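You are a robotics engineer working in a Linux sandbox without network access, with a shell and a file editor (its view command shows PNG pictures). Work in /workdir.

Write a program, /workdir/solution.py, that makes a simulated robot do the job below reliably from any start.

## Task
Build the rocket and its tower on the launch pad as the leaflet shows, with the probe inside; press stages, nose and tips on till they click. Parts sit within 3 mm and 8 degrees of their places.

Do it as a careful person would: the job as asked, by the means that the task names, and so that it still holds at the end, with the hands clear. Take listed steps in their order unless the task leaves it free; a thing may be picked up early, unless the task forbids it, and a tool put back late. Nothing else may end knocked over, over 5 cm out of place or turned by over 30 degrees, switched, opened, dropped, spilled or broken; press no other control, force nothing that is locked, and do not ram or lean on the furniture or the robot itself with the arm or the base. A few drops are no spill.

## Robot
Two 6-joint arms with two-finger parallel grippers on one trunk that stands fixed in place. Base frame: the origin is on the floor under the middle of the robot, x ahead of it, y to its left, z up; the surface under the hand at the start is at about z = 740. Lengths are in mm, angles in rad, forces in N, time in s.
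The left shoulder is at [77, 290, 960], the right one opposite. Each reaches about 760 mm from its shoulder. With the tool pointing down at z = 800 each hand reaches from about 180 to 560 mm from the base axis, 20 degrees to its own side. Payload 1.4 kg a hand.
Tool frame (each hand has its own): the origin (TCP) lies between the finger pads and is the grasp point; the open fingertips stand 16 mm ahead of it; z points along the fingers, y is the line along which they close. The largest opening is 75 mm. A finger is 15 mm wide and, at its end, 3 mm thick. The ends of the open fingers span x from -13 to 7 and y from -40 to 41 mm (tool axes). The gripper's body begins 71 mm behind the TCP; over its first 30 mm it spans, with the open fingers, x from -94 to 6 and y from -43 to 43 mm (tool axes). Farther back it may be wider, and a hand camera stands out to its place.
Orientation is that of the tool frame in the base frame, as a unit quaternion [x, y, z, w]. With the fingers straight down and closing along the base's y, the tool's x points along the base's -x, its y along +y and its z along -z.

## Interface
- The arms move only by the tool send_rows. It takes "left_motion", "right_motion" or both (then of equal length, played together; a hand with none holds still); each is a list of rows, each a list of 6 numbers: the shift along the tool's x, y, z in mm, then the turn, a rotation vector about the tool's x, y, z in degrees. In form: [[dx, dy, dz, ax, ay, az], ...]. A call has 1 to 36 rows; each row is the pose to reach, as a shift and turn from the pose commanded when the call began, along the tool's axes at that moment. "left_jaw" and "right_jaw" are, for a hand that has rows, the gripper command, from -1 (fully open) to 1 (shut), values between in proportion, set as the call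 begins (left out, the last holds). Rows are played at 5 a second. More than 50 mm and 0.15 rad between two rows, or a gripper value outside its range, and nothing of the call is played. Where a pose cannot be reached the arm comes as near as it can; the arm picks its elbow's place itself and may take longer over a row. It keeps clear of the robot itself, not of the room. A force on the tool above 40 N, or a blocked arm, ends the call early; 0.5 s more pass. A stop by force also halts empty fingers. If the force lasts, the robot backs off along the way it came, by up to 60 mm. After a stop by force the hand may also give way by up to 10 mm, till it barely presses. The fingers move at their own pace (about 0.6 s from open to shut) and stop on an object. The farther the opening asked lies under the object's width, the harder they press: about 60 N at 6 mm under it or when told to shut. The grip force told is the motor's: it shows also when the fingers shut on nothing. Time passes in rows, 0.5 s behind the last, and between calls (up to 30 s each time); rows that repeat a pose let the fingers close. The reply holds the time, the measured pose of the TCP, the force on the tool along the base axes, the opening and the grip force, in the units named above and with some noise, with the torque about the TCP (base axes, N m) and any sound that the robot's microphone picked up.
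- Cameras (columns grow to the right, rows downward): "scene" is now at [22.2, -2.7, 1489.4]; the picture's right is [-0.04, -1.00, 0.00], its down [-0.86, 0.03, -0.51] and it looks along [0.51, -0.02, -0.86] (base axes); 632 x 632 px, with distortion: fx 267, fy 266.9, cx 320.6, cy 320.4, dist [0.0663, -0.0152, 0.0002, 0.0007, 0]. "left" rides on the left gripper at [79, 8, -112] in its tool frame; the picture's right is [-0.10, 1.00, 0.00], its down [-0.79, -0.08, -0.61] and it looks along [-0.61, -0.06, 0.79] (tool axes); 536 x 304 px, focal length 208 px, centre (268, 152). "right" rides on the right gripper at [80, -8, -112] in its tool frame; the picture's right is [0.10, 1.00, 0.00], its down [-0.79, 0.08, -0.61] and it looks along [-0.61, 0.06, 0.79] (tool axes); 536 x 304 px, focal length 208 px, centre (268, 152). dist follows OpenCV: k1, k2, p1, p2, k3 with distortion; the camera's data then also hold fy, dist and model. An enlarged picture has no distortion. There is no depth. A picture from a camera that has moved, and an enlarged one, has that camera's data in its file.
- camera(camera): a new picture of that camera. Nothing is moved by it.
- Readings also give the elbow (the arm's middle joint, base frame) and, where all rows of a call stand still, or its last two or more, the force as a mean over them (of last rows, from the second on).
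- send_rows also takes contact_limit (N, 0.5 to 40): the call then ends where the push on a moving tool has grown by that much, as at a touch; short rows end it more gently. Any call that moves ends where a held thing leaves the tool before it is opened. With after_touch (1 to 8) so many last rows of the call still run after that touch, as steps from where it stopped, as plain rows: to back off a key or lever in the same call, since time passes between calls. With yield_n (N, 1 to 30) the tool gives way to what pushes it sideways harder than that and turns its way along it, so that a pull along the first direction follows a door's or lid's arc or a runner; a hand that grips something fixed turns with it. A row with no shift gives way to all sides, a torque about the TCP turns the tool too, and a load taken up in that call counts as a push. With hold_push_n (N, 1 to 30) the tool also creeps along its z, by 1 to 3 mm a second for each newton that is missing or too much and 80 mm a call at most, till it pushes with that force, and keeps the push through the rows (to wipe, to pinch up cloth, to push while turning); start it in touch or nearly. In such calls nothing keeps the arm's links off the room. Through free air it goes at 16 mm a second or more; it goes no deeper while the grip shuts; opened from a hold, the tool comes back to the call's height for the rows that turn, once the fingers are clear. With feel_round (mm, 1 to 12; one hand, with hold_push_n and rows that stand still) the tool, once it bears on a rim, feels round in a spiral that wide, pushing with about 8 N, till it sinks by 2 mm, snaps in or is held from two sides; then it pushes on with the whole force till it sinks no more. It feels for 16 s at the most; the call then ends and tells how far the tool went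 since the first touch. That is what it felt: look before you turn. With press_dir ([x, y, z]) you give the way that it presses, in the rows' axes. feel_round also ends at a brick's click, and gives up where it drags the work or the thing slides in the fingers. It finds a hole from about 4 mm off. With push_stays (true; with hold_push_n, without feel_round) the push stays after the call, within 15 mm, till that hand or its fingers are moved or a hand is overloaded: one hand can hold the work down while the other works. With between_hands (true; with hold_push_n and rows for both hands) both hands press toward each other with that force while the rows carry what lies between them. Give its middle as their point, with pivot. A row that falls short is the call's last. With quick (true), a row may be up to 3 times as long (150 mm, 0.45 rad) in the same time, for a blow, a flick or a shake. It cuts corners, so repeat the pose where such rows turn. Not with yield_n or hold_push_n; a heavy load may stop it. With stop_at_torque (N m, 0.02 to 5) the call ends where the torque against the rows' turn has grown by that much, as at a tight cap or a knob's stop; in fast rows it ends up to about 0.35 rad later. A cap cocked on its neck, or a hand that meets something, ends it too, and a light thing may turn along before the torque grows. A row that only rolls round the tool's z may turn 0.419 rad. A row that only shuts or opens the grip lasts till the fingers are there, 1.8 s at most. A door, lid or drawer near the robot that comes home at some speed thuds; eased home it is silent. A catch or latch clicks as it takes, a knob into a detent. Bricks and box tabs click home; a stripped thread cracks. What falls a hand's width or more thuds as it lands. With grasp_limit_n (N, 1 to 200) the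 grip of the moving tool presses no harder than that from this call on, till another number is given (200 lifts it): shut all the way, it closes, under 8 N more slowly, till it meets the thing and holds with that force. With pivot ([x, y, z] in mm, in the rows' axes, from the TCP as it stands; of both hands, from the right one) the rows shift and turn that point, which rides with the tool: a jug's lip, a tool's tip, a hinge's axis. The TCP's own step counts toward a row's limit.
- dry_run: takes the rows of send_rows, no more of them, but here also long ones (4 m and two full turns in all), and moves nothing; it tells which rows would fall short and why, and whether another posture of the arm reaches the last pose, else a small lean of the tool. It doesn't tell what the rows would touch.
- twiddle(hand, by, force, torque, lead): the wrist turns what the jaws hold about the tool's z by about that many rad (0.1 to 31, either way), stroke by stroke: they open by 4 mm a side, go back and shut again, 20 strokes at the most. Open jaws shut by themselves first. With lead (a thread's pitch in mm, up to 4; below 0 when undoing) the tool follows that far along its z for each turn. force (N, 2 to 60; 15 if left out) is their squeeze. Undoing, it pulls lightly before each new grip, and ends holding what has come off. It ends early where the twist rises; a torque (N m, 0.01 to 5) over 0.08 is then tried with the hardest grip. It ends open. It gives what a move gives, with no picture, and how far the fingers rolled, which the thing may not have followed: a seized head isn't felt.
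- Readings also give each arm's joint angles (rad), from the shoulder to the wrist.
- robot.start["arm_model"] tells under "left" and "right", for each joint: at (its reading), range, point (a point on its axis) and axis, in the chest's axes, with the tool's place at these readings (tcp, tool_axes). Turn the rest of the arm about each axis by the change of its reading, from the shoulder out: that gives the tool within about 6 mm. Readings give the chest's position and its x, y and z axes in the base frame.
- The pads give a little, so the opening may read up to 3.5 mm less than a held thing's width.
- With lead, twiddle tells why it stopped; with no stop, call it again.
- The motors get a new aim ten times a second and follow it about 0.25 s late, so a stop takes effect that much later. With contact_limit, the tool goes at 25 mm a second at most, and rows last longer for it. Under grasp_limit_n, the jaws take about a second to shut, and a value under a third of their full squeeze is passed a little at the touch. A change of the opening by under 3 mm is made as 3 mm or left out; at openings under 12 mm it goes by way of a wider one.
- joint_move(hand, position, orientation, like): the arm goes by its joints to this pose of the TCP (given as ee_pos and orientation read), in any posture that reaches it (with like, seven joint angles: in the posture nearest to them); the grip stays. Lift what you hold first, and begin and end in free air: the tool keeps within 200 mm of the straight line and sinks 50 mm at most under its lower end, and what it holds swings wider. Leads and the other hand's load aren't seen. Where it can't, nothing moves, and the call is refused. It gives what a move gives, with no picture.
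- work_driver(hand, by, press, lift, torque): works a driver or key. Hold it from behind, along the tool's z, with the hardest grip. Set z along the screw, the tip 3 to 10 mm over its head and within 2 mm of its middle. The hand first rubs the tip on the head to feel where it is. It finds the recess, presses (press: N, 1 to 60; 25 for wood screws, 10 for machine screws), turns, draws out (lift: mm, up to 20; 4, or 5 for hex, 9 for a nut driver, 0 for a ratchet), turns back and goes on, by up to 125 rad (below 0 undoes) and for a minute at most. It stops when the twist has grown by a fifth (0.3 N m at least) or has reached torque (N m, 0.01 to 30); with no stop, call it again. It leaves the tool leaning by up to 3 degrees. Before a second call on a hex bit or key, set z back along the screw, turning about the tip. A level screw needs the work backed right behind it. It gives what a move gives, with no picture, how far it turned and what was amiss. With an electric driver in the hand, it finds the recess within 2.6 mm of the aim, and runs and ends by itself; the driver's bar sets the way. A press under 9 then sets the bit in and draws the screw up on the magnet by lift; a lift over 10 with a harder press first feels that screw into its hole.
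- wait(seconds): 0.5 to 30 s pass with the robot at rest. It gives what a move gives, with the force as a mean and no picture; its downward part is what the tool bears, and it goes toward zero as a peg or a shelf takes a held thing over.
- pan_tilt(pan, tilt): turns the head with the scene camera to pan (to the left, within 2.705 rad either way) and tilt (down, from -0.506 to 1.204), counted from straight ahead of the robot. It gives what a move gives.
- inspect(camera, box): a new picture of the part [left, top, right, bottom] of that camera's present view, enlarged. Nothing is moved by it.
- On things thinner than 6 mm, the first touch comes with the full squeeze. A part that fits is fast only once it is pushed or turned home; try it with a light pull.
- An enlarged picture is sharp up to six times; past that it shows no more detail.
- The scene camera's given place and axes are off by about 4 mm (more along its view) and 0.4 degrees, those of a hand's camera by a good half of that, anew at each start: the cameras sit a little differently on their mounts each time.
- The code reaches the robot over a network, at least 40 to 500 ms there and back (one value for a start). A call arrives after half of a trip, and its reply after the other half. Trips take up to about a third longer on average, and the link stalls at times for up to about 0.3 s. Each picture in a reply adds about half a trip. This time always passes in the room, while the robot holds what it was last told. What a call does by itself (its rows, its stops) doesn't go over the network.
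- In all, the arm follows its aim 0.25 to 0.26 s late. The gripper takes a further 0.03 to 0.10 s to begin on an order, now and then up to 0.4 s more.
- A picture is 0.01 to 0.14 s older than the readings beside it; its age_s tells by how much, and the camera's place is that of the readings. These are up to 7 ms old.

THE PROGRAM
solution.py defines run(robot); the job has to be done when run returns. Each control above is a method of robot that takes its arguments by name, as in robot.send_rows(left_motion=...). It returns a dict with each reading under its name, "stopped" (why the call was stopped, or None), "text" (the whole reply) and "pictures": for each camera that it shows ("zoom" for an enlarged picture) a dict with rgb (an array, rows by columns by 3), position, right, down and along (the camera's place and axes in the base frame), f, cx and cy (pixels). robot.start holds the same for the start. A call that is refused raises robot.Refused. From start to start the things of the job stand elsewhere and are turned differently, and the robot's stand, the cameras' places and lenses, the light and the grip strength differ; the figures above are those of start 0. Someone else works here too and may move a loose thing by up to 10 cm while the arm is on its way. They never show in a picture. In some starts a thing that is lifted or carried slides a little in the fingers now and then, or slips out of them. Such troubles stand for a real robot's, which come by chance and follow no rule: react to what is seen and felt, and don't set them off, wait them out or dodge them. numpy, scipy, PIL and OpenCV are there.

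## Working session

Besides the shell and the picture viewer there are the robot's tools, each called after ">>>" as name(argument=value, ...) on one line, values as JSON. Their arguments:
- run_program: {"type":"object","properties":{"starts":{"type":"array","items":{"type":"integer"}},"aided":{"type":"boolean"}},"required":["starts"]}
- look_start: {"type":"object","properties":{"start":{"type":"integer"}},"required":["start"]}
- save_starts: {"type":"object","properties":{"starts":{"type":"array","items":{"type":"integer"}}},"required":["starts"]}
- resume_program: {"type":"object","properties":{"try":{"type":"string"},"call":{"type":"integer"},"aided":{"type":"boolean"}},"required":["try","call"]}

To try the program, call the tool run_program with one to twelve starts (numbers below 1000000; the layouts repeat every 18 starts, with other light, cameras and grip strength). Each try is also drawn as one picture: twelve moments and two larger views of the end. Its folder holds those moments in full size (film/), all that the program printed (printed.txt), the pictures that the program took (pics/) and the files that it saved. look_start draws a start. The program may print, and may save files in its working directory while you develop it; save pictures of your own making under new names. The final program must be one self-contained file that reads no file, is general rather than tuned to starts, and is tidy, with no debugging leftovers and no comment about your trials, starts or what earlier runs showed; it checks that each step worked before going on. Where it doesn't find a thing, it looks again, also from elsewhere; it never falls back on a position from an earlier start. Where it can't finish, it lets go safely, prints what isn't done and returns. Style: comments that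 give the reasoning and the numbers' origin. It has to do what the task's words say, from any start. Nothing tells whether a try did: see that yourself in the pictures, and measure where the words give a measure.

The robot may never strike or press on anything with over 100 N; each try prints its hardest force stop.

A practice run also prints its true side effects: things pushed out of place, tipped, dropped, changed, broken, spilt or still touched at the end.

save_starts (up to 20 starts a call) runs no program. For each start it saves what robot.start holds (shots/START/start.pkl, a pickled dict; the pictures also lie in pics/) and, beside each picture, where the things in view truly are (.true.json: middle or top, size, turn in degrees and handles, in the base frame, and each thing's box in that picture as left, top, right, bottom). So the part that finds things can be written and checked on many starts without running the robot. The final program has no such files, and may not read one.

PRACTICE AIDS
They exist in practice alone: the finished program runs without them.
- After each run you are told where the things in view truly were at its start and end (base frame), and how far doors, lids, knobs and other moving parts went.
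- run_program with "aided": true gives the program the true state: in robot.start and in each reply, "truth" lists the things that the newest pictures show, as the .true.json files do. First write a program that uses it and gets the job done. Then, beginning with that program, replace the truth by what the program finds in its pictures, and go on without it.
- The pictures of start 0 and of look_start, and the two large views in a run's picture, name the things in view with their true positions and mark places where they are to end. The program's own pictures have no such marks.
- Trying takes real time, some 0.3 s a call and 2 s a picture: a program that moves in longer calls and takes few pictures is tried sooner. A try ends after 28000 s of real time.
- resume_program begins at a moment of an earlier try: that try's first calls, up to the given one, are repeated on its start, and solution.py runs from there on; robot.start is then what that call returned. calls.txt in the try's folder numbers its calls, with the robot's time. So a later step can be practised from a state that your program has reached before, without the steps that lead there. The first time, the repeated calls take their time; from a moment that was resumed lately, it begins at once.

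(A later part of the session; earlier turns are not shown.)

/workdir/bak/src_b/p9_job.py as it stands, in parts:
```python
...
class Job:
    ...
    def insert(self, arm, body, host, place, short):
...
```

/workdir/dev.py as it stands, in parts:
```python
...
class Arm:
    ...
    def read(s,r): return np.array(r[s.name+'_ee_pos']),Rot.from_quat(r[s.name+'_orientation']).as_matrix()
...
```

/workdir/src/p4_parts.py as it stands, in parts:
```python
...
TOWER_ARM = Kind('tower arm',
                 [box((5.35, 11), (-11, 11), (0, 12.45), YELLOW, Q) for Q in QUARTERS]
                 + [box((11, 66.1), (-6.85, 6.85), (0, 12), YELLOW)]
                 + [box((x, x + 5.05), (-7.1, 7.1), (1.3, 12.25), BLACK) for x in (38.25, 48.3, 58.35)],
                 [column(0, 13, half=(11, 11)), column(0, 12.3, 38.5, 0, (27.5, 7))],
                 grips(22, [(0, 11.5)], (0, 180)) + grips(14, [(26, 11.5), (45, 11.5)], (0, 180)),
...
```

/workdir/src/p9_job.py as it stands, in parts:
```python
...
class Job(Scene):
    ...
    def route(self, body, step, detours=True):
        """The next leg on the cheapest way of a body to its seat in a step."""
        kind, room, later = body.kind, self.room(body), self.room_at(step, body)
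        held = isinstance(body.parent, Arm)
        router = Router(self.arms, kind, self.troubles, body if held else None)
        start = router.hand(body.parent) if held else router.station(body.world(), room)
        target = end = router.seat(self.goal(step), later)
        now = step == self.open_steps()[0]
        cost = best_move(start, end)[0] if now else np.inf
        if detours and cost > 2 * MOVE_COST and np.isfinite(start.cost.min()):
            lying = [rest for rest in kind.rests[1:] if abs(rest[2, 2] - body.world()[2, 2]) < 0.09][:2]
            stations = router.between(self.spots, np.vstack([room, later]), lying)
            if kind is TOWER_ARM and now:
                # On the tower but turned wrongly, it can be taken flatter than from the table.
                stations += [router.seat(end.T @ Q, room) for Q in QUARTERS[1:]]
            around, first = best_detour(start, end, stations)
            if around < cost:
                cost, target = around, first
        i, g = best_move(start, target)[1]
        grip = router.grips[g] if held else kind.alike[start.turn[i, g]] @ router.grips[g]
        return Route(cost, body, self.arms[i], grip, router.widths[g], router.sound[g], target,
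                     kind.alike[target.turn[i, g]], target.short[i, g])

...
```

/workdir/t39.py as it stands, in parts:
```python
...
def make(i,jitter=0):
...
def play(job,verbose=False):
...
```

```bash
cd /workdir && cat src/p6_arm.py
```

```text
# ---------------------------------------------------------------------------
# An arm: where its tool truly is, and how to bring it somewhere against the joints' friction
# ---------------------------------------------------------------------------

STIFFNESS = np.array([80, 80, 80, 20, 10, 10.0])            # N m/rad: torque told over the joint's lag
FRICTION = np.array([0.55, 0.5, 1.0, 0.75, 0.72, 0.68]) * DEG   # lead that keeps an unloaded joint moving
FRICTION_PER_LOAD = np.array([0, 0.09, 0, 0.4, 0, 0]) * DEG     # more of it for each N m
STEP_SCATTER = np.array([0.12, 0.25, 0.3, 0.18, 0.1, 0.11]) * DEG   # a joint sticks and slips by this much
GIVE = np.array([0, 0.04, 0.03, 0.45, 0.5, 0]) * DEG        # the link behind a motor sags so much a N m
PLAY = np.array([0.16, 0.04, 0.01, 0.02, 0.06, 0.06]) * DEG     # and trails it by so much when driven
DRIFT = np.array([0.1, 0.06, 0.06, 0.12, 0.1, 0.1]) * DEG   # what these leave unexplained
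JOINT_SETS = np.array(list(itertools.product((0.0, 1.0), repeat=6)))


def friction(q):
    return FRICTION + FRICTION_PER_LOAD * np.abs(gravity_torques(q))


def shortfall(q):
    """As the elbow nears straight, the hand truly stays behind its reading, toward the shoulder. This gives
    the way (..., 3) and the share of that, which falls to a third with each 11 degrees of bend."""
    places = joint_frames(q)[..., :3, 3]
    bend = np.abs(q[..., 2:3] + np.arctan2(LINKS[2, 0], LINKS[2, 2]))
    return unit(places[..., 1, :] - places[..., 3, :]) * np.exp(-bend / (11 * DEG))


class Setback(Exception):
    """Something is not as expected: the table has to be looked at again before the next try."""


class Mishap(Setback):
    """A setback that says nothing against the way that was chosen."""


class Arm:
    """In the filter it has its shortfall, and four errors a joint: zero, give, play and a drift that fades with travel."""

    def __init__(self, robot, belief, name):
        self.robot, self.belief, self.name = robot, belief, name
        self.side = 1 if name == 'left' else -1
        self.base = shift(60, 300 * self.side, 960)
        self.shoulder = Frame(belief, None, self.base, spread((0.3, 0.7, 0.1), 3.5))
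        self.errors = np.array([np.zeros(6), GIVE, PLAY, np.zeros(6)])
        self.short = 8.0
        self.slot = belief.enrol(self, 25)
        belief.reset(self.slot, np.diag(np.r_[10, np.array([1.2, 1.2, 1.2, 2.5, 2.5, 2.5]) * DEG, 0.6 * GIVE,
                                              0.5 * PLAY, DRIFT] ** 2))
        self.stickiness = np.ones((2, 6))       # a factor on the friction, learnt for each way of turning
        self.in_step, self.calls = True, 0      # is `aim` the commanded pose? for how many calls has it been?
        self.q = self.aim = None
        self.held = self.width = None           # the body in the hand, and the opening that goes with it
        self.sound = self.slipped = False       # is the hold fit to seat it? has it given way?
        self.clicks = 0
        self.take_readings(robot.start)
        self.view = Picture(robot.start['pictures'][name])
        self.mount = inverse(self.base @ forward(self.q)) @ self.view.given
        self.mount_samples = 1
        self.camera = Frame(belief, self, self.mount, spread(0.3, 2.0))
        self.park = np.array([1.2 * self.side, -0.15, 0.15, -0.25, 0, 0])

    # -- where it is --

    def correct(self, step):
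        self.short += step[0]
        self.errors += step[1:].reshape(4, 6)

    def error_terms(self, q, lead):
        return np.array([np.ones(6), gravity_torques(q), -np.clip(lead / (0.25 * DEG), -1, 1), np.ones(6)])

    def true_joints(self):
        return self.q + (self.errors * self.error_terms(self.q, self.aim - self.q)).sum(0)

    def root(self):
        return self.shoulder.world() @ shift(*self.short * shortfall(self.q))

    def world(self):
        return self.root() @ forward(self.true_joints())

    def world_screws(self):
        return adjoint(self.root()) @ screws(self.true_joints())

    def jacobian(self):
        J = self.shoulder.jacobian()
        J[:, self.slot] = np.c_[np.r_[0, 0, 0, shortfall(self.q)],
                                np.tile(self.world_screws(), 4) * self.error_terms(self.q, self.aim - self.q).ravel()]
        return J

    def joints_for(self, T):
        """The readings at which the tool truly has the poses T; NaN where it cannot."""
        T = inverse(self.shoulder.world()) @ T
        T[..., :3, 3] -= max(self.short, 0) * shortfall(backward(T))
        q = backward(T)
        if q.ndim == 1 and np.isfinite(q).all():
            return q - (self.errors * self.error_terms(q, 0 * q)).sum(0)
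        return q - self.errors[0]

    def set_joints(self, q, read_pose):
        """The pose that is read is finer than the joints' three decimals, and refines them."""
        T = self.base @ forward(q)
        J = adjoint(inverse(T) @ self.base) @ screws(q) / spread(0.05, 0.1)[:, None]
        miss = twist_of(inverse(T) @ read_pose) / spread(0.05, 0.1)
        q = q + np.linalg.solve(J.T @ J + np.eye(6) / (0.05 * DEG) ** 2, J.T @ miss)
        if self.q is None:
            self.aim = q
        else:
            # The first joint crosses its play within half a degree; the rest changes with the posture.
            moved = np.abs(q - self.q)
            keep = np.exp(-moved.max() / (25 * DEG) - moved / (np.array([1, 6, 6, 3, 3, 3]) * DEG))
            drift = slice(self.slot.stop - 6, self.slot.stop)
            self.errors[3] *= keep
            self.belief.P[drift] *= keep[:, None]
            self.belief.P[:, drift] *= keep
            self.belief.P[drift, drift] += np.diag((1 - keep ** 2) * DRIFT ** 2)
            short = self.slot.start
            self.belief.P[short, short] += (1 - keep[2]) * max(6 ** 2 - self.belief.P[short, short], 0)
        self.q = q

    def take_readings(self, reply):
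        a = reply[self.name + '_joint angles']
        q = np.array([-self.side * a[0], a[1], a[3] - np.pi / 2, a[4] - np.pi / 2,
                      self.side * (a[5] - np.pi / 2), self.side * a[6]])
        self.set_joints(q, pose(Rotation.from_quat(reply[self.name + '_orientation']).as_matrix(),
                                reply[self.name + '_ee_pos']))
        self.opening = reply[self.name + '_gripper_width']
        self.listen(reply)

    def listen(self, reply):
        self.clicks += any(line.startswith('heard') and ('snap' in line or 'click' in line)
                           for line in reply['text'].splitlines())
        DEV.reply(self, reply)  # dev

    def loosen(self, angle):
        """Under a push the links give by more than is reckoned with."""
        drift = slice(self.slot.stop - 6, self.slot.stop)
        self.belief.P[drift, drift] += angle ** 2 * np.eye(6)

    def picture(self, box=None):
        """A picture from the hand. Its pose is the freshest reading of the arm."""
        reply = self.robot.inspect(camera=self.name, box=box) if box else self.robot.camera(camera=self.name)
        picture = Picture(reply['pictures']['zoom' if box else self.name])
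        self.listen(reply)
        self.mount_samples += 1
        seen = inverse(self.base @ forward(self.q) @ self.mount) @ picture.given
        self.mount = self.mount @ small_pose(twist_of(seen) / self.mount_samples)
        self.set_joints(self.q, picture.given @ inverse(self.mount))
        return picture

    def own_shapes(self, tool):
        """What the hand's camera sees of the hand."""
        return [(shape, tool @ shift(0, side * self.opening / 2, 0))
                for shape, side in zip(FINGER_SHAPES, (1, -1))] + [(PALM_SHAPE, tool)]

    # -- moving it --

    def send(self, aims, **options):
        """Plays joint aims as rows, with more rows put in where a step is too long for one. False if it was stopped."""
        path, last = [], self.aim
        for aim in np.clip(aims, Q_MIN - [0, 0, 0.06, 0, 0, 0], Q_MAX):
            step = twist_of(inverse(forward(last)) @ forward(aim))
            n = int(max(np.linalg.norm(step[:3]) / 0.135, np.linalg.norm(step[3:]) / 45) / (3 if 'quick' in options else 1)) + 1
            path += [last + (aim - last) * (k + 1) / n for k in range(n)]
            last = aim
        for k in range(0, len(path), 36):
            rows = [twist_of(T) for T in inverse(forward(self.aim)) @ forward(path[k:k + 36])]
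            DEV.extra = (self.name, self.q, self.aim, np.array(path[k:k + 36]))  # dev
            reply = self.robot.send_rows(**{self.name + '_motion': [[*map(float, r[3:]), *map(float, r[:3] / DEG)]
                                                                    for r in rows]}, **options)
            self.aim, self.calls = path[k:k + 36][-1], self.calls + 1
            self.take_readings(reply)
            if reply['stopped'] or 'out of reach' in reply['text']:
                self.aim, self.in_step = self.q, False
                self.resync()
                if self.held and 'left the tool' in str(reply['stopped']):
                    self.slipped = True
                    raise Mishap(f'the {self.held.kind.name} has slipped out')
                return False
        return True

    def resync(self):
        """Sets the commanded pose anew, by joint_move: after a stop it is not known, and rows, which are
        all relative, let it stray by a millimetre in some hundred calls. An elbow that has come
        too near to straight is bent again by drawing the hand in."""
        q = self.q
        if q[2] < Q_MIN[2]:
            q = backward(shift(*-3 * unit(joint_frames(q)[3, :3, 3])) @ forward(q))
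        T = self.base @ forward(q)
        like = [-self.side * q[0], q[1], 0, q[2] + np.pi / 2, q[3] + np.pi / 2, self.side * q[4] + np.pi / 2, self.side * q[5]]
        try:
            reply = self.robot.joint_move(hand=self.name, position=T[:3, 3].tolist(), like=[*map(float, like)],
                                          orientation=Rotation.from_matrix(T[:3, :3]).as_quat().tolist())
        except self.robot.Refused as refusal:  # dev
            DEV.log('    !! refused', refusal)  # dev
            return  # dev
        except self.robot.Refused:
            return
        self.aim, self.in_step, self.calls = q, True, 0
        self.take_readings(reply)

    def lead(self, q, way):
        """How far the aim has to run ahead of joints that turn this way (+1, -1 or 0)."""
        return way * friction(q) * np.where(way > 0, *self.stickiness)

    def follow(self, waypoints, step, free=True, **options):
        """Goes through joint waypoints at `step` mm a row (one number, or one a waypoint), speeding up and
        slowing down gently. Where the way is `free`, how short it falls corrects the leads."""
        points = np.vstack([self.q, np.clip(waypoints, Q_MIN, Q_MAX)])
        dense = np.vstack([np.linspace(a, b, 8, endpoint=False) for a, b in itertools.pairwise(points)] + [points[-1]])
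        tools = forward(dense)
        strides = np.maximum(np.linalg.norm(np.diff(tools[:, :3, 3], axis=0), axis=1),
                             np.linalg.norm(np.diff(tools[:, :3, :3], axis=0), axis=(1, 2)) * 220) + 1e-9
        along = np.cumsum(strides) - strides / 2
        limits = np.repeat(np.broadcast_to(step, len(waypoints)), 8) ** 2.0
        limits[[0, -1]] = np.minimum(limits[[0, -1]], [0.4 * limits[0], 16])
        # From row to row the pace changes by 7 mm at most.
        pace = np.sqrt((limits + 14 * np.abs(along - along[:, None])).min(1))
        rows = np.r_[0, np.cumsum(strides / pace)]
        times = np.linspace(0, rows[-1], int(rows[-1]) + 2)[1:]
        path = np.array([np.interp(times, rows, joint) for joint in dense.T]).T
        aims, way, reached = [], np.zeros(6), self.q
        for q, ahead in zip(path, np.vstack([path[1:], path[-1:]])):
            starts = np.abs(ahead - reached) > 0.06 * DEG
            way = np.where(starts, np.sign(ahead - reached), way)
            reached = np.where(starts, q, reached)
            aims.append(q + self.lead(q, way))
        start, goal = self.q, points[-1]
        # At rest the joints are left unloaded, but for the first one: it stays on one side of its play.
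        rest = np.zeros(6)
        rest[0] = 0.25 * DEG * (way[0] or np.sign(self.aim[0] - self.q[0]))
        if not self.send(aims + [aims[-1], goal + rest], **options):
            raise Setback(f'the {self.name} arm was stopped on its way')
        if not self.in_step or np.linalg.norm(twist_of(inverse(forward(goal)) @ forward(self.q)) / spread(6, 30)) > 1:
            self.in_step = False
            self.resync()
            raise Setback(f'the {self.name} arm did not get where it was sent')
        if free:
            self.learn(way * (np.abs(goal - start) > 0.06 * DEG), start, goal)

    def learn(self, way, start, goal):
        """A joint that fell short needs more lead; one that did not even start, at least 0.2 degrees more."""
        short = np.clip((goal - self.q) * way, -0.5 * DEG, 0.6 * DEG)
        stuck = np.abs(self.q - start) < np.minimum(0.3 * np.abs(goal - start), 0.15 * DEG)
        more = 0.4 * np.where(stuck, np.maximum(short, 0.5 * DEG), short) / friction(goal)
        self.stickiness = np.clip(self.stickiness + more * [way > 0, way < 0], 0.4, 2.5)

    def joints_above(self, T, height):
        """The joints for the highest pose, up to `height` mm over T, that the arm reaches."""
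        for h in np.arange(height, -3, -3):
            q = self.joints_for(shift(0, 0, h) @ T)
            if np.isfinite(q).all() and (q > Q_MIN).all() and (q < Q_MAX).all():
                return q
        raise Setback(f'the {self.name} arm does not reach')

    def line_to(self, T, step=15.0, free=True):
        """Moves the tool straight to a pose, or as far toward it as the arm reaches."""
        start = self.world()
        twist = twist_of(inverse(start) @ T)
        n = int(np.linalg.norm(twist[3:]) / 8) + 1
        path = np.array([self.joints_for(start @ small_pose(twist * (k + 1) / n)) for k in range(n)])
        path = path[((path > Q_MIN - 0.03) & (path < Q_MAX + 0.03)).all(1)]
        if len(path):
            self.follow(path, step, free)

    def miss(self, T, point):
        """The turn and the shift of a point of the tool (base axes) that would bring it to T,
        and what each joint does toward them."""
        now = self.world()
        place = apply(now, point)
        turn = Rotation.from_matrix(T[:3, :3] @ now[:3, :3].T).as_rotvec()
        return np.r_[turn, apply(T, point) - place], adjoint(shift(*-place)) @ self.world_screws()

    def nudge(self, miss, J, weigh):
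        """One small correction; True if none is needed. `weigh` takes a miss to multiples of what
        is allowed. Each joint that moves adds its scatter, so the best set of joints is sought."""
        miss, J = weigh @ miss, weigh @ J
        if miss @ miss < 1:
            return True
        lever = (J * J).sum(0)
        sets = J * JOINT_SETS[:, None]
        steps = np.linalg.solve(sets.transpose(0, 2, 1) @ sets + np.diag(1e-4 * lever + 0.05 / DEG ** 2),
                                (miss @ sets)[..., None])[..., 0]
        cost = ((miss - steps @ J.T) ** 2).sum(1) + 0.5 * JOINT_SETS @ (lever * STEP_SCATTER ** 2)
        step = steps[1 + cost[1:].argmin()]
        self.follow([self.q + np.where(step == 0, 0, np.sign(step) * np.maximum(np.abs(step), 0.1 * DEG))], 15.0)
        return False

    def jaw(self, opening):
        """The option of send_rows that sets an opening (mm; 0 squeezes)."""
        return {self.name + '_jaw': float(np.clip(1 - 2 * opening / FULL_OPENING, -1, 1))}

    def grip(self, opening):
        self.send([self.aim], **self.jaw(opening))

    def push(self, q, force, point, jab=False):
        """Aims so far beyond the joints q that their springs put a pure force (N, base axes) on a point of
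        the tool. It comes and goes in small steps, since the joints do not all follow equally fast."""
        J = adjoint(shift(*-apply(self.world(), point))) @ self.world_screws()
        aim = q + J[3:].T @ force / 1000 * (1 / STIFFNESS + GIVE)
        if jab:
            return self.send([aim] * 3, quick=True)
        rows = int(np.linalg.norm(J[3:] @ (aim - self.aim)) / 7) + 2
        return self.send([*np.linspace(self.aim, aim, rows + 1)[1:], aim])
```

```bash
cd /workdir && cat src/p7_plan.py
```

```text
# ---------------------------------------------------------------------------
# Planning: which hand, which grip, and where to put a part down if one grip cannot do it all.
# Everything stands on the table, so a hand that is clear at a pose is clear straight above it too.
# ---------------------------------------------------------------------------

FINGER_GAP = 5.0        # mm of air on each side of a part that the open fingers need at the least
MOVE_COST = 6.0         # an extra put-down counts as much as a tight and stretched grip
# Safety margins (mm) grow from the fingertips, whose place is known best, toward the arm.
HAND_MARGINS = np.r_[np.tile(0.8 + 0.04 * (16 - FINGER_BALLS[:, 2]), 2), np.full(len(HAND_BALLS), 5.0)]
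BALL_GROUPS = [HAND_MARGINS < 1.4, (HAND_MARGINS >= 1.4) & (HAND_MARGINS < 5), HAND_MARGINS >= 5]


# Columns round the robot's crossbar, mast and arm mounts that it keeps its hands out of, mapped with dry_run.
OWN_FRAME = np.array([(0, 0, 0, 166, 480, 0, 860), (0, 0, 0, 0, 0, 61, 1600)]
                     + [(65, y, 0, 0, 0, 65, 1005) for y in (-300, 300)], float)
FRAME_BALLS = np.r_[HAND_BALLS, [(0, y, z, 10) for y in (-20, 20) for z in (8, -40)]]


def frame_air(arm, q):
    """Air between the robot's frame and the hand as the robot reckons it, less the 10 mm that an aim runs ahead."""
    tools = arm.base @ forward(q)
    centres = FRAME_BALLS[:, :3] @ tools[:, :3, :3].transpose(0, 2, 1) + tools[:, None, :3, 3]
    return (distances(centres, OWN_FRAME) - FRAME_BALLS[:, 3]).min(1) - 10


def clearances(centres, radii, room):
    """Air (n, m) round balls (n, m, 3): over the table and from the columns near them."""
    air = centres[..., 2] - TABLE_Z
    if len(centres):
        low, high = centres.min((0, 1)), centres.max((0, 1))
        reach = room[:, 3:6].sum(1)[:, None] + radii.max() + 30
        near = room[((room[:, :2] > low[:2] - reach) & (room[:, :2] < high[:2] + reach)).all(1)
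                    & (room[:, 6] > (centres[..., 2] - radii).min() - 30)]
        for k in range(0, len(centres), 64):
            air[k:k + 64] = np.minimum(air[k:k + 64], distances(centres[k:k + 64], near))
    return air - radii


def posture_cost(q):
    """Rises toward the joints' ends, where a correction or a push has no room."""
    room = np.minimum(q - Q_MIN, Q_MAX - q) - [0.05, 0.05, 0.03, 0.05, 0.06, 0.08]
    cost = (np.exp(-np.maximum(room, 0) / [0.1, 0.1, 0.22, 0.12, 0.15, 0.1]) * [2, 2, 4, 3, 3, 2]).sum(-1)
    # The elbow's last 20 degrees add only 8 mm of reach, and there the readings are least true.
    cost += 12 * np.exp(-np.maximum(room[..., 2], 0) / 0.11) + 0.4 * q[..., 4] ** 2
    return np.where((room > 0).all(-1), cost, np.inf)


def strain(q, points):
    """The robot ends a call when a joint lags by about 10 degrees. This passes 1 where a push of
    28 N (a usual click) straight down at `points`, in the arm's frame, would bring one that far."""
    frames = joint_frames(q)
    axes = np.stack([frames[:, k, :3, axis] for k, axis in enumerate(AXES)], 1)
    torques = np.cross(axes, points - frames[:, :6, :3, 3])[..., 2] * 28 / 1000
    return ((torques / STIFFNESS / (10 * DEG)) ** 4).sum(1)


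def hand_cost(tools, openings, room):
    centres, radii = hand_balls(tools, openings)
    air = clearances(centres, radii + HAND_MARGINS, room)
    least = np.array([air[:, group].min(1) for group in BALL_GROUPS])
    return np.where((least > 0).all(0), (2.5 * np.exp(-np.maximum(least, 0) / [[2], [3], [8]])).sum(0), np.inf)


class Router:
    """Weighs the ways of handling one part. `grips` are tool poses in its frame; if a hand holds it,
    that hold is the last of them. `troubles` are the (arm, tool pose) at which something has gone wrong."""

    def __init__(self, arms, kind, troubles=(), held=None):
        self.arms, self.kind, self.troubles = arms, kind, troubles
        self.grips, self.widths, self.sound = kind.grips, kind.widths, kind.sound
        if held is not None:
            # A hold that is there already is not given up for a millimetre less air at its release.
            self.grips = np.r_[self.grips, [inverse(held.T)]]
            self.widths, self.sound = np.r_[self.widths, held.parent.opening - 2], np.r_[self.sound, held.parent.sound]

    def costs(self, T, room, rise, pressed):
        """For the part at T: the cost (arm, grip) of holding it there and up to `rise` mm higher,
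        and which of its like turns gives that cost."""
        tools = T @ self.kind.alike[:, None] @ self.grips
        lean = np.arctan2(-tools[..., 2, 0], -tools[..., 2, 2])
        level = np.abs(tools[..., 2, 1])
        # The hand's camera sees a part and what is under it best at a lean of about 25 degrees.
        base = ((lean - 25 * DEG) / (35 * DEG)) ** 2 + 8 * level + 3 * ~self.sound
        possible = (level < 0.7) & (lean > -55 * DEG) & (lean < 101 * DEG)
        openings = np.broadcast_to(self.widths, base.shape)[possible] + 2 * FINGER_GAP
        tools = tools[possible]
        costs = np.full((len(self.arms),) + base.shape, np.inf)
        for cost, arm in zip(costs, self.arms):
            q = arm.joints_for(tools)
            with np.errstate(invalid='ignore'):
                c = base[possible] + np.maximum(posture_cost(q),
                                                0.7 * posture_cost(arm.joints_for(shift(0, 0, rise) @ tools)))
                if pressed:
                    c += np.fmin(strain(q, apply(inverse(arm.base), T[:3, 3])), 8)
            for trouble in (T for other, T in self.troubles if other is arm):
                c += 4 * np.exp(-(((tools - trouble)[:, :3] / [0.35, 0.35, 0.35, 30]) ** 2).sum((1, 2)))
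            ok = np.isfinite(c)
            if ok.any():
                c[ok] += hand_cost(tools[ok], openings[ok], room)
                ok = np.isfinite(c)
            if ok.any():
                air = np.minimum(clearances(*link_balls(arm.base, q[ok]), room).min(1) - 12, frame_air(arm, q[ok]))
                c[ok] += np.where(air > 0, 2 * np.exp(-np.maximum(air, 0) / 8), np.inf)
            cost[possible] = c
        return costs.min(1), costs.argmin(1)

    def station(self, T, room, rise=None, shorts=(0.0,), pressed=False):
        rise = rise or 0.5 * self.kind.height + 25
        found = [self.costs(shift(0, 0, short) @ T, room, rise - short, pressed) for short in shorts]
        costs = np.array([cost + short / 8 for (cost, _), short in zip(found, shorts)])
        best = costs.argmin(0)
        return Station(T, costs.min(0), np.choose(best, [turn for _, turn in found]), np.array(shorts)[best], False)

    def seat(self, T, room):
        station = self.station(T, room, self.kind.depth + 10, (0, 6, 12, 18) if self.kind is FIN else (0,), self.kind.clicks)
        return station._replace(cost=np.where(self.sound, station.cost, np.inf), seat=True)

    def hand(self, arm):
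        cost = np.full((len(self.arms), len(self.grips)), np.inf)
        cost[self.arms.index(arm), -1] = 0
        return Station(None, cost, None, None, False)

    def between(self, spots, room, lying):
        """Stations at the freest of the spots before each arm and between the arms, at all turns;
        with the part lying too, if it does so now."""
        air = np.minimum(distances(spots, room), 110)
        air[air < self.kind.shape.radius * 0.5 + 25] = -np.inf
        stations = []
        for y in 3 * (0, 280, -280):
            merit = air - 0.2 * np.linalg.norm(spots[:, :2] - (400, y), axis=1)
            if np.isfinite(merit.max()):
                spot = spots[merit.argmax()]
                air[np.linalg.norm(spots - spot, axis=1) < 100] = -np.inf
                for rest in [np.eye(4)] + lying:
                    stations += [self.station(on_table(*spot[:2], yaw * DEG) @ rest, room)
                                 for yaw in range(0, 360 // len(self.kind.alike) if rest[2, 2] > 0.99 else 360, 15)]
        return [station for station in stations if np.isfinite(station.cost.min())]


# A pose at which a part may be taken or left. For each arm and grip it has a cost, the like turn of the
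# part that this needs, and how far short of the pose it is let go where the fingers cannot follow (a fin).
Station = collections.namedtuple('Station', 'T cost turn short seat')


def best_move(start, end):
    cost = start.cost + end.cost
    return cost.min(), np.unravel_index(cost.argmin(), cost.shape)


def best_detour(start, end, stations):
    """The cost of the cheapest way by one or two of the stations, and the first of them."""
    if not stations:
        return np.inf, None
    costs = np.array([s.cost.ravel() for s in stations])
    onward = (costs + end.cost.ravel()).min(1)
    onward = np.minimum(onward, [((costs + c).min(1) + onward).min() + MOVE_COST for c in costs])
    total = (costs + start.cost.ravel()).min(1) + MOVE_COST + onward
    return total.min(), stations[total.argmin()]


def climb(arm, q):
    """Joints on a way up from q in steps of 20 mm: straight up, and toward the shoulder where the arm is too short."""
    T = forward(q)
    inward, back, way = -unit(T[:2, 3]), 0, [q]
    for up in range(20, 260, 20):
        while not (higher := backward(shift(*inward * back, up) @ T))[2] > Q_MIN[2] + up / 1000 and back < 300:
            back += 5
        if np.isfinite(higher).all():
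            way.append(np.clip(higher, Q_MIN, Q_MAX))
    return np.array(way)


def travel_path(arm, goal, room, load):
    """A way from where the arm is up, across and down to the joints `goal`, and the pace (mm a row)
    that the air along it allows. `load` are balls in the tool frame."""
    widened = room + [0, 0, 0, 0, 0, 80, 0]     # a thing may have been moved since it was last seen

    def survey(q):
        """The air at each of some joints, and a cost for it. A fast tool strays by centimetres."""
        tools = arm.shoulder.world() @ forward(q + arm.errors[0])
        carried = load[:, :3] @ tools[:, :3, :3].transpose(0, 2, 1) + tools[:, None, :3, 3], load[:, 3]
        centres, radii = zip(hand_balls(tools, arm.opening), link_balls(arm.base, q), carried)
        centres, radii = np.concatenate(centres, 1), np.concatenate(radii)
        air = np.minimum(clearances(centres, radii, room).min(1), frame_air(arm, q) + 10)
        unsafe = clearances(centres[:, ::4], radii[::4], widened).min(1) < 10
        return air, np.maximum(35 - air, 0) ** 2 / 15 + 200 * (air < 3) + 4 * unsafe

    def across(a, b):
        return np.linspace(a, b, int(np.abs(b - a) @ [500, 500, 400, 250, 180, 130] / 25) + 3)[1:-1]

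    def effort(a, b):
        return np.abs(b - a) @ [30, 30, 30, 12, 9, 6]

    def climbing(way):
        """Going straight up or down is safe however little air there is."""
        places = forward(way)[:, :2, 3]
        return np.cumsum(2 + np.clip(np.linalg.norm(places - places[0], axis=1) / 10, 0.05, 1) * survey(way)[1])

    ups, downs = climb(arm, arm.q), climb(arm, goal)
    leave, arrive = climbing(ups), climbing(downs)
    best = np.inf, None
    for bound, i, j in sorted((leave[i] + arrive[j] + effort(a, b), i, j)
                              for i, a in enumerate(ups) for j, b in enumerate(downs) if i % 2 == j % 2 == 0):
        if bound < best[0]:
            middle = np.vstack([ups[i], across(ups[i], downs[j]), downs[j]])
            total = bound + survey(middle)[1].sum()
            if total < best[0]:
                best = total, np.vstack([ups[1:i], middle, downs[:j][::-1]])
    DEV.log('    travel', len(best[1]), survey(best[1])[0].round()[::2].astype(int))  # dev
    return best[1], np.clip(0.8 * survey(best[1])[0], 8, 45)
```

```bash
cd /workdir && cat src/p4_parts.py; cat t39.py; cat v.sh
```

```text
# ---------------------------------------------------------------------------
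# The parts. Sizes are read off enlarged pictures; each frame has its origin under the part
# as it stands in the rocket, and z up.
# ---------------------------------------------------------------------------

SPINS = [rot(2, a * DEG) for a in range(0, 360, 10)]


def grips(width, points, headings=(0,)):
    """Tool poses that pinch a part at each (x, z), at every lean about the closing line; higher up
    where the fingertips' corners (7 mm from the pinch each way) would come within 3.5 mm of its foot."""
    return [(shift(x, 0, max(z, 3.5 + 7 * (np.cos(lean) + abs(np.sin(lean))))) @ rot(2, heading * DEG) @ rot(1, -lean)
             @ TOOL_DOWN @ shift(*-PINCH), width)
            for x, z in points for heading in headings for lean in np.arange(-180, 180, 7.5) * DEG]


def column(radius, top, x=0.0, y=0.0, half=(0.0, 0.0)):
    """An upright rounded box that a part fills: what the hand has to keep out of."""
    return (x, y, *half, radius, top)


def distances(points, room):
    """From each point (..., 3) to the nearest of some columns."""
    x, y, yaw, half_x, half_y, radius, top = room.astype(np.float32).T
    px, py, pz = np.moveaxis(points.astype(np.float32), -1, 0)[..., None]
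    dx, dy, c, s = px - x, py - y, np.cos(yaw), np.sin(yaw)
    a, b = np.maximum(np.abs(c * dx + s * dy) - half_x, 0), np.maximum(np.abs(c * dy - s * dx) - half_y, 0)
    a, b = np.maximum(np.sqrt(a * a + b * b) - radius, 0), np.maximum(pz - top, 0)
    return np.sqrt((a * a + b * b).min(-1, initial=1e8))


def stud(radius, z0, z1, colour):
    return [(radius, z0, colour), (radius, z1 - 1, colour), (radius - 1, z1, colour), (0, z1, colour)]


class Kind:
    """One sort of thing. `alike` are the turns after which it is the same; `lying` are its
    poses at rest on a table other than standing; `depth` is how far it slides into its seat.
    `makeshift` holds are good enough to bring it nearer, but not to fit it."""

    def __init__(self, name, solids, columns, holds=(), alike=(np.eye(4),), lying=(), depth=0.0, clicks=False,
                 makeshift=()):
        self.name, self.shape, self.columns = name, Shape(solids), np.array(columns, float)
        holds = [(G, width, sound) for group, sound in ((holds, True), (makeshift, False))
                 for G, width in group if self.fits_in_hand(G, width)]
        self.grips, self.widths, self.sound = (np.array([hold[k] for hold in holds]) for k in range(3))
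        self.alike, self.round = np.array(alike), alike is SPINS
        self.depth, self.clicks = depth, clicks
        self.height = self.shape.corners[:, 2].max()
        self.rests = [np.eye(4)]
        for R in lying:
            self.rests.append(shift(*-apply(R, self.shape.centre)[:2], -apply(R, self.shape.corners)[:, 2].min()) @ R)

    def fits_in_hand(self, G, width):
        """Do only the fingers' inner faces touch the part?"""
        centres, radii = hand_balls(G[None], width + 1)
        gaps = distances(centres[0], self.room(np.eye(4))) - radii
        return ((gaps > np.where(np.arange(len(radii)) < 2 * len(FINGER_BALLS), 0, 5)) | (centres[0, :, 2] < -radii - 5)).all()

    def nearest(self, T, goal):
        """T, turned by that one of the like turns which brings it nearest to `goal`."""
        return T @ self.alike[np.trace((inverse(goal) @ T @ self.alike)[:, :3, :3], axis1=1, axis2=2).argmax()]

    def room(self, T):
        """The columns that it fills at a pose, as (x, y, yaw, half length, half width, radius, top)."""
        if T[2, 2] > 0.97:
            c = self.columns
            return np.c_[apply(T, c[:, [0, 1, 5]])[:, :2], np.full(len(c), yaw_of(T)), c[:, 2:5], c[:, 5] + T[2, 3]]
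        heading = np.arctan2(T[1, 2], T[0, 2])
        corners = apply(rot(2, -heading) @ T, self.shape.corners)
        low, high = corners.min(0), corners.max(0)
        return np.array([[*apply(rot(2, heading), (low + high) / 2)[:2], heading, *(high - low)[:2] / 2, 0, high[2]]])


class Assembly:
    """Things that stand on one another, as one upright kind with one shape."""
    rests = alike = [np.eye(4)]

    def __init__(self, things):
        self.things, self.shape = things, self
        self.corners = np.vstack([apply(T, shape.corners) for shape, T in things])
        self.centre = (self.corners.min(0) + self.corners.max(0)) / 2
        self.radius = np.linalg.norm(self.corners - self.centre, axis=1).max() + 0.5

    def edges(self, eye):
        edges = [(shape.edges(apply(inverse(T), eye)), T) for shape, T in self.things]
        return (np.vstack([apply(T, points) for (points, _), T in edges]),
                np.vstack([along @ T[:3, :3].T for (_, along), T in edges]))

    def hit(self, eye, rays):
        hits = [(shape.hit(apply(inverse(T), eye), rays @ T[:3, :3]), T) for shape, T in self.things]
        return first_hit([(t, normal @ T[:3, :3].T, colour) for (t, normal, colour), T in hits])


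def tail_solids():
    """A nozzle, a core with the stud, and four sectors whose lips form the T-slots."""
    solids = [Turned([(0, 0, 0), (18.7, 0, BLACK), (18, 15, BLACK), (24, 15, WHITE), (24, 20, WHITE),
                      (12.7, 20, WHITE)] + stud(12.7, 59.5, 68, WHITE)[1:]),
              prism([apply(Q, (13.1, y, 0))[:2] for Q in QUARTERS for y in (-4.4, 4.4)], (20, 59.5), WHITE)]
    arc = np.linspace(np.arcsin(4.4 / 24), np.arccos(4.4 / 24), 12)
    for Q in QUARTERS:
        solids.append(prism([*(24 * np.c_[np.cos(arc), np.sin(arc)]), (13.1, 4.4), (4.4, 13.1)], (20, 59.5), WHITE, Q))
        solids += [prism([(20.4, 2.4 * s), (23.9, 2.4 * s), (23.6, 4.4 * s), (20.4, 4.4 * s)], (20, 58), WHITE, Q)
                   for s in (-1, 1)]
        solids.append(box((23.5, 23.8), (-2.4, 2.4), (20, 58), GREY, Q))    # the dark inside, as it shows between the lips
    return solids


PAD_TOP = 12.3
PINS = [apply(Q, (33.23, 33.23, 0))[:2] for Q in QUARTERS]
SOCKET_Y = 90.0
RACK_TOP = 6.0
RACK_ROWS = (-54, -18, 18, 54)
RACK_SLOTS = [shift(-23, y, RACK_TOP) for y in RACK_ROWS]
ON_SIDE = [rot(1, 90 * DEG)]

PAD = Kind('pad',
           [box((-73.6, 73.6), (-73.6, 111.7), (1.5, PAD_TOP), SLATE),
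            box((-73.6, 73.6), (-73.6, 111.7), (0, 1.5), UNKNOWN), square_post(5.85, PAD_TOP, 25.6, 1, SLATE)]
           + [Turned([(0, PAD_TOP, 0)] + stud(3.75, PAD_TOP, 30, SLATE), pin) for pin in PINS]
           + [box((12.25, 16.8), (-16.8, 16.8), (PAD_TOP, 25), SLATE, shift(0, SOCKET_Y, 0) @ Q) for Q in QUARTERS],
           [column(0, PAD_TOP, 0, 19, (74, 93)), column(0, 26, half=(6, 6)), column(0, 25, 0, SOCKET_Y, (17, 17))]
           + [column(4, 30, *pin) for pin in PINS])
RACK = Kind('rack',
            [box((-25.3, 26.3), (-72, 72), (0, RACK_TOP), GREY)]
            + [box((-11.4, 22.5), (y + 2.7 * s, y + 6.4 * s), (RACK_TOP, 16), GREY) for y in RACK_ROWS for s in (-1, 1)],
            [column(0, RACK_TOP, half=(26, 72))] + [column(0, 16, 5.5, y, (17, 6.4)) for y in RACK_ROWS])
TAIL = Kind('tail', tail_solids(), [column(24, 60), column(13, 68)],
            grips(48, [(0, 38)], (25, 35, 45, 55, 65)), QUARTERS, [rot(1, 90 * DEG) @ rot(2, 45 * DEG)], depth=13.6)
FIN = Kind('fin',
           [box((0, 5.9), (-4, 4), (0, 39), RED),
            Block([(x, y, z) for x, z in ((5.9, 0), (46, 0), (46, 13), (11, 39), (5.9, 39)) for y in (-2.05, 2.05)], RED)],
           [column(0, 39, 3, 0, (3, 4))] + [column(0, top, x, 0, (5, 2)) for x, top in ((11, 39), (21, 35), (31, 28), (41, 20))],
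           grips(4.1, [(22, 23), (28, 22), (33, 21.5)], (0, 180)),
           lying=[rot(0, 88 * DEG), rot(0, -88 * DEG)], depth=40)
BOOSTER = Kind('booster',
               [Turned([(0, 0, 0), (10.9, 0, BLACK), (11, 18.8, BLACK), (12, 18.8, BLUE), (12, 53.9, BLUE),
                        (12, 59.1, WHITE), (12, 66, BLUE)] + stud(7.5, 66, 74, BLUE))],
               [column(12, 66), column(7.5, 74)], grips(24, [(0, 46), (0, 56)]), SPINS, ON_SIDE, depth=18)
TIP = Kind('tip',
           [Turned([(0, 0, 0), (12, 0, RED), (12, 8, RED), (10.5, 14.4, RED), (7.9, 20, RED), (3.9, 25, RED),
                    (1.3, 28.2, RED), (0, 28.2, RED)])],
           [column(12, 14), column(9.5, 21), column(5, 29)], grips(24, [(0, 11.5)]), SPINS, [rot(1, 108 * DEG)],
           depth=8, clicks=True, makeshift=grips(24, [(0, 17), (0, 22)]))
LOWER_TANK = Kind('lower tank',
                  [Turned([(0, 0, 0), (24, 0, WHITE), (24, 30, WHITE), (24, 35, RED), (24, 37, WHITE),
                           (24, 42, RED), (24, 46, WHITE)] + stud(14.9, 46, 55, WHITE))],
                  [column(24, 46), column(15, 55)], grips(48, [(0, 22), (0, 32)]), SPINS, ON_SIDE,
                  depth=8.5, clicks=True)
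COLLAR = Kind('collar',
              [Turned([(0, 0, 0), (24, 0, BLACK), (24, 8, BLACK), (20, 22, BLACK)] + stud(8.9, 22, 31, BLACK))],
              [column(24, 14), column(22, 22), column(9, 31)], grips(48, [(0, 11.5)]), SPINS, [rot(1, 106 * DEG)],
              depth=9, clicks=True)
UPPER_TANK = Kind('upper tank',
                  [Turned([(0, 0, 0), (20, 0, BLUE), (20, 19.9, BLUE), (20, 25.1, WHITE), (20, 30, BLUE)]
                          + stud(16.5, 30, 38, BLUE)[:3]
                          + [(12.4, 38, BLUE), (11.4, 37, BLUE), (11.4, 30, BLUE), (0, 30, BLUE)])],
                  [column(20, 30), column(16.6, 38)], grips(40, [(0, 15)]), SPINS, ON_SIDE, depth=9, clicks=True)
PROBE = Kind('probe',
             [Turned([(0, 0, 0), (11, 0, GOLD), (11, 11.45, GOLD), (11, 16.5, NAVY), (11, 21.5, GOLD),
                      (3.5, 25.5, GLINT), (6.9, 29.5, GLINT), (7, 30.7, SILVER), (0, 30.7, SILVER)])],
             [column(11, 23), column(7, 31)], grips(22, [(0, 20), (0, 13)]), SPINS, ON_SIDE, depth=8)
NOSE = Kind('nose',
            [Turned([(0, 34, 0), (13.5, 34, UNKNOWN), (17, 21, GREY), (17, 1.3, GREY), (18.4, 0, WHITE), (20, 0, WHITE),
                     (20, 22, WHITE), (16.9, 34.1, WHITE), (12.8, 42.7, RED), (8.4, 50.2, RED), (2, 57, RED), (0, 57, RED)])],
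            [column(20, 30), column(17, 41), column(11, 52), column(5, 57)], grips(40, [(0, 13)]), SPINS,
            [rot(1, 104.5 * DEG), rot(1, 114 * DEG)], depth=8, clicks=True)
TOWER = Kind('tower',
             [box((-12, 12), (-12, 12), (0, 11), YELLOW), box((-12, 12), (-12, 12), (135, 140), YELLOW),
              square_post(5, 140, 154, 1.3, YELLOW), box((-11.5, 11.5), (-11.5, 11.5), (11, 135), UNKNOWN)]
             + [box((10, 12), (10, 12), (11, 135), YELLOW, Q) for Q in QUARTERS],
             [column(0, 140, half=(12, 12)), column(0, 154, half=(5, 5))], grips(24, [(0, 85), (0, 102)]), QUARTERS,
             ON_SIDE, depth=13)
TOWER_ARM = Kind('tower arm',
                 [box((5.35, 11), (-11, 11), (0, 12.45), YELLOW, Q) for Q in QUARTERS]
                 + [box((11, 66.1), (-6.85, 6.85), (0, 12), YELLOW)]
                 + [box((x, x + 5.05), (-7.1, 7.1), (1.3, 12.25), BLACK) for x in (38.25, 48.3, 58.35)],
                 [column(0, 13, half=(11, 11)), column(0, 12.3, 38.5, 0, (27.5, 7))],
                 grips(22, [(0, 11.5)], (0, 180)) + grips(14, [(26, 11.5), (45, 11.5)], (0, 180)),
                 lying=[rot(0, 90 * DEG), rot(0, -90 * DEG)], depth=14,
                 makeshift=grips(32, [(0, 11.5), (30, 11.5), (52, 11.5)], (-30, 30, 150, 210)))

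# The leaflet, step by step: the part, the step that gave its seat (None: the pad), and its place there.
# Of like parts the far ones come first, so that the hand need not reach over the near ones.
STEPS = ([(TAIL, None, shift(0, 0, PAD_TOP))]
         + [(FIN, 0, QUARTERS[k] @ shift(13.6, 0, 19)) for k in (0, 1, 3, 2)]
         + [(BOOSTER, None, shift(*PINS[k], PAD_TOP)) for k in (0, 3, 1, 2)]
         + [(TIP, 5 + k, shift(0, 0, 66)) for k in range(4)]
         + [(LOWER_TANK, 0, shift(0, 0, 59.7)), (COLLAR, 13, shift(0, 0, 46)), (UPPER_TANK, 14, shift(0, 0, 22)),
            (PROBE, 15, shift(0, 0, 30)), (NOSE, 15, shift(0, 0, 30)), (TOWER, None, shift(0, SOCKET_Y, PAD_TOP)),
            (TOWER_ARM, 18, shift(0, 0, 140) @ rot(2, -90 * DEG))])


"""Plays Job.choose on the saved layouts without a robot."""
from lib import *
def make(i,jitter=0):
    F,C,spots=pickle.load(open(f'tiles/found{i}.pkl','rb'));st=pickle.load(open(f'shots/{i}/start.pkl','rb'))
    job=Job(type('R',(),dict(start=st)));job.clutter,job.spots=C,spots;rng=np.random.default_rng(jitter)
    for n,T in F:
        b=next(b for b in job.stock if b.lost and b.kind.name==n)
        b.T=on_table(*T[:2,3],yaw_of(T)) if n=='tower arm' else T;b.lost=False
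    if jitter:
        for a in job.arms: a.errors[0]=rng.normal(size=6)*np.array([1,1,1,2,2,2])*DEG
    return job
def lean(tool): return round(np.degrees(np.arctan2(-tool[2,0],-tool[2,2])))
def play(job,verbose=False):
    out=[];n=0
    while (steps:=job.open_steps()) and n<40:
        step=steps[0];r=job.choose(step);n+=1
        if r is None or np.isinf(r.cost): out.append('STUCK '+STEPS[step][0].name);break
        b=r.body;t0=b.world()@r.grip;T=r.target.T@r.turn;t1=T@r.grip
        txt='%d:%s %.0f%s%d>%d%s'%(step,b.kind.name[:4]+b.kind.name[-1],r.cost,r.arm.name[0].upper(),lean(t0),lean(t1),'' if r.target.seat else '@%d,%d'%tuple(T[:2,3]))+(' s%d'%r.short if r.short>12 else '')+('' if r.sound else '*')
        if r.target.seat:
            b.put(job.host(step),inverse(job.host(step).world())@r.target.T,np.zeros(6)+1e-3);b.clicked=True
            if not job.accept(step): txt+='(wrong)'
        else: b.put(None,T,np.zeros(6)+1e-3)
        if verbose or r.cost>7 or not r.target.seat or r.short>12 or (b.kind.clicks and lean(t1)>46): out.append(txt)
    return out
if __name__=='__main__':
    for a in sys.argv[1:]:
        i,_,j=a.partition('.');t=time.time();out=play(make(int(i),int(j or 0)));print(a,'%.0fs'%(time.time()-t),'; '.join(out),flush=True)
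#!/bin/bash
# compact view of a log: v.sh run [from-pattern] [lines]
sed -n "/${2:-.}/,\$p" runs/$1/log.txt | grep -v "found\|  pic \|travel\|stops so far" | awk '/hover/{h++;next} /slide|press/{n++;last=$0;next} {if(h)printf "      (%d hovers)\n",h; if(n)printf "      (%d) %s\n",n,last; h=0;n=0;print}' | sed 's/  */ /g' | cut -c1-${W:-130} | grep -v "lifted True\|gripped" | head -${3:-60}
```

```bash
cd /workdir && cp -r src bak/src_g && cat lib.py | head -30 && cat ed.py && cat > tmp/t42.py <<'EOF'
import sys;sys.path.insert(0,'/workdir')
import t39
from lib import *
import lib
for a in sys.argv[1:]:
    i,_,j=a.partition('.');job=t39.make(int(i),int(j or 0))
    # jump to the last step: build all before
    out=t39.play(job,True)
    print(a,'; '.join(o for o in out if 'towem' in o or 'STUCK' in o),flush=True)
EOF
(OMP_NUM_THREADS=1 timeout 500 python3 tmp/t42.py 3 5 & OMP_NUM_THREADS=1 timeout 500 python3 tmp/t42.py 11 16; wait)
```

```text
import glob,pickle,time,os,sys
for _f in sorted(glob.glob('/workdir/src/p*.py'))+['/workdir/hooks.py']: exec(compile(open(_f).read(),_f,'exec'))
np.set_printoptions(precision=2,suppress=True,linewidth=170)
DEV.f=sys.stdout;DEV.save=False
def sub(path, old, new, count=1):
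    s=open(path).read()
    assert s.count(old)>=1, (path, old)
    open(path,'w').write(s.replace(old,new,count))
def between(path, start, end, new):
    s=open(path).read()
    a=s.index(start);b=s.index(end,a) if end else len(s)
    open(path,'w').write(s[:a]+new+s[b:])
3 19:towem 9R38>37(wrong); 19:towem 1L45>45
11 19:towem 26R38>38@349,99*; 19:towem 11L38>38(wrong); 19:towem 4L60>60
5 19:towem 11R38>38(wrong); 19:towem 4L60>60
16 19:towem 8R30>30(wrong); 19:towem 1L37>38
```

```bash
cd /workdir && cat > tmp/t43.py <<'EOF'
import sys;sys.path.insert(0,'/workdir')
import t39
from lib import *
import lib
src=open('/workdir/src/p9_job.py').read().replace("if kind is TOWER_ARM and now:","if False:")
exec(compile(src,'p9','exec'),lib.__dict__)
t39.Job=lib.Job
for a in sys.argv[1:]:
    i,_,j=a.partition('.');job=t39.make(int(i),int(j or 0))
    out=t39.play(job,True)
    print(a,'; '.join(o for o in out if 'towem' in o or 'STUCK' in o),flush=True)
EOF
(OMP_NUM_THREADS=1 timeout 560 python3 tmp/t43.py 3 5 0 1 2 4 6 7 8 & OMP_NUM_THREADS=1 timeout 560 python3 tmp/t43.py 11 16 9 10 12 13 14 15 17; wait)
```

```text
3 19:towem 9R23>23@349,119; 19:towem 2L38>37
11 STUCK tower arm
5 STUCK tower arm
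16 19:towem 9R30>30@369,139; 19:towem 1L30>30
9 19:towem 6L53>52
0 0:towem 13R45>45@389,179; 19:towem 2L45>45
10 19:towem 9R23>23@329,-100; 19:towem 2L38>37
1 19:towem 3R30>30
12 19:towem 9R30>30@329,139; 19:towem 2L38>38
2 19:towem 14R30>30@409,179; 19:towem 6L53>53
13 19:towem 17R30>30@349,-60; 19:towem 9L53>52
4 19:towem 1R23>22
14 19:towem 9R30>30@349,-120; 19:towem 1L38>37
6 19:towem 10R23>23@349,-100; 19:towem 2L38>37
15 19:towem 6L53>52
7 19:towem 1R23>23
17 19:towem 15R23>23@389,-120; 19:towem 8L53>53
8 19:towem 2R30>30
```

```bash
cd /workdir && ls runs/026_start5 runs/026_start7 | head -40; ./v.sh 026_start5 "== step 18" 50; du -sh runs; df -h . | tail -1
```

```text
runs/026_start5:
calls.txt
ck
film
film.png
log.txt
ov
pics
printed.txt
scenes2.pkl
solution.py
tiles.pkl
trace.pkl

runs/026_start7:
calls.txt
ck
film
film.png
log.txt
ov
pics
printed.txt
scenes2.pkl
solution.py
tiles.pkl
trace.pkl
== step 18 pick tower left cost 2.22 lean 53 at [632. 90. 831.] seat short 0 t 1768 call 850
== step 18 deliver tower left cost 0.88 lean 47 at [560. -32. 845.] seat short 0 t 1784 call 864
 (18 hovers)
 landed [ 3.74 0.9 12.91] [0.31 1.96 0.91] F [-4.6, 3.6, -0.6]
 (4) slide 8 [1.81 1.67 0.33] [0.53 2.89 0.69] F [-4.9, 4.0, 8.9]
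 slid [1.4 0.43 1.2 ] [0.45 3.04 0.7 ] F [-4.7, 3.0, 1.3]
 slid tower 0.19 0.92 [-0.13 1.79 -1.23 0.75 1.05 1.02]
 left [ 0.48 0.67 -0.1 ] [ 0.22 1.31 -0.77] F [-3.6, 2.6, -1.5]
== step 19 pick tower arm right cost 12.74 lean 38 at [ 466. -319. 761.] seat short 0 t 1865 call 900
== step 19 deliver tower arm right cost 11.96 lean 37 at [562. -32. 914.] seat short 0 t 1882 call 909
 (13 hovers)
 landed [-0.97 -0.52 13.03] [-0.32 0.48 -0.27] F [0.0, 0.7, -0.2]
 (2) slide 4 [1.11 0.53 0.61] [-0.18 0.21 -0.27] F [4.2, 1.9, 5.1]
 slid [ 2.03 -0.05 1.25] [-0.09 0.04 -0.48] F [1.6, 1.5, 3.1]
 slid tower arm 0.5 0.67 [-0.49 3.95 -0.3 0.47 0.26 1.6 ]
 left [0.31 0.19 1.98] [-0.5 3.9 -0.3] F [-4.4, -2.0, -1.0]
== step 19 pick tower arm left cost 4.81 lean 63 at [561. -32. 911.] seat short 0 t 1932 call 934
 slid tower arm 0.5 0.71 [ 1.11 1.12 0.21 -0.1 -0.07 -0.9 ]
== step 19 deliver tower arm left cost 3.4 lean 67 at [568. -24. 908.] seat short 0 t 1953 call 947
!! SETBACK the tower is not as it was left
 ## 952 send_rows left hand out of reach, approached as far as the arm can: row 4 (row 4: the arm is stretched; short by 4.0 mm an
!! SETBACK the left arm was stopped on its way
== step 19 deliver tower arm left cost 3.63 lean 67 at [567. -25. 908.] seat short 0 t 1993 call 959
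!! SETBACK the tower arm does not show in the hand
!! SETBACK the tower arm has been laid down unseen
== step 19 pick tower arm left cost 16.71 lean 45 at [339. 480. 760.] seat short 0 t 2086 call 986
== step 19 deliver tower arm left cost 14.23 lean 46 at [560. -32. 912.] seat short 0 t 2099 call 994
 102 65 26]
!! SETBACK the tower arm does not show in the hand
!! SETBACK the left arm did not get where it was sent
== step 19 deliver tower arm left cost 24.79 lean 46 at [403. 96. 760.] table short 0.0 t 2116 call 1000
 slid tower arm 0.58 0.73 [ 0.14 -1.27 0.38 -0.62 0.11 0.4 ]
 put down [-0.18 -0.45 -0.12 0.77 -2.27 0.92] [-0.8, 0.1, 0.7]
== step 19 pick tower arm right cost 14.24 lean 37 at [407. 96. 761.] seat short 0 t 2135 call 1009
== step 19 deliver tower arm right cost 13.61 lean 36 at [561. -33. 914.] seat short 0 t 2156 call 1020
 (6 hovers)
 landed [-1.24 -0.7 8.33] [-0.35 1.23 -0.13] F [-4.6, -3.6, -2.2]
 (3) slide 6 [-1.17 0.02 -0.32] [-0.34 1.42 0.01] F [-1.5, -0.8, 5.3]
 slid [-0.31 -0.05 1.43] [-0.19 1.14 -0.06] F [1.0, 0.6, 1.6]
!! SETBACK the tower arm is not where it was let go
 slid tower 0.62 0.79 [ 0.57 1.63 -2.11 0.02 -0.32 -0.54]
end 2526
2.3G	runs
/dev/vda        252G  4.1G   78G   5% /
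```

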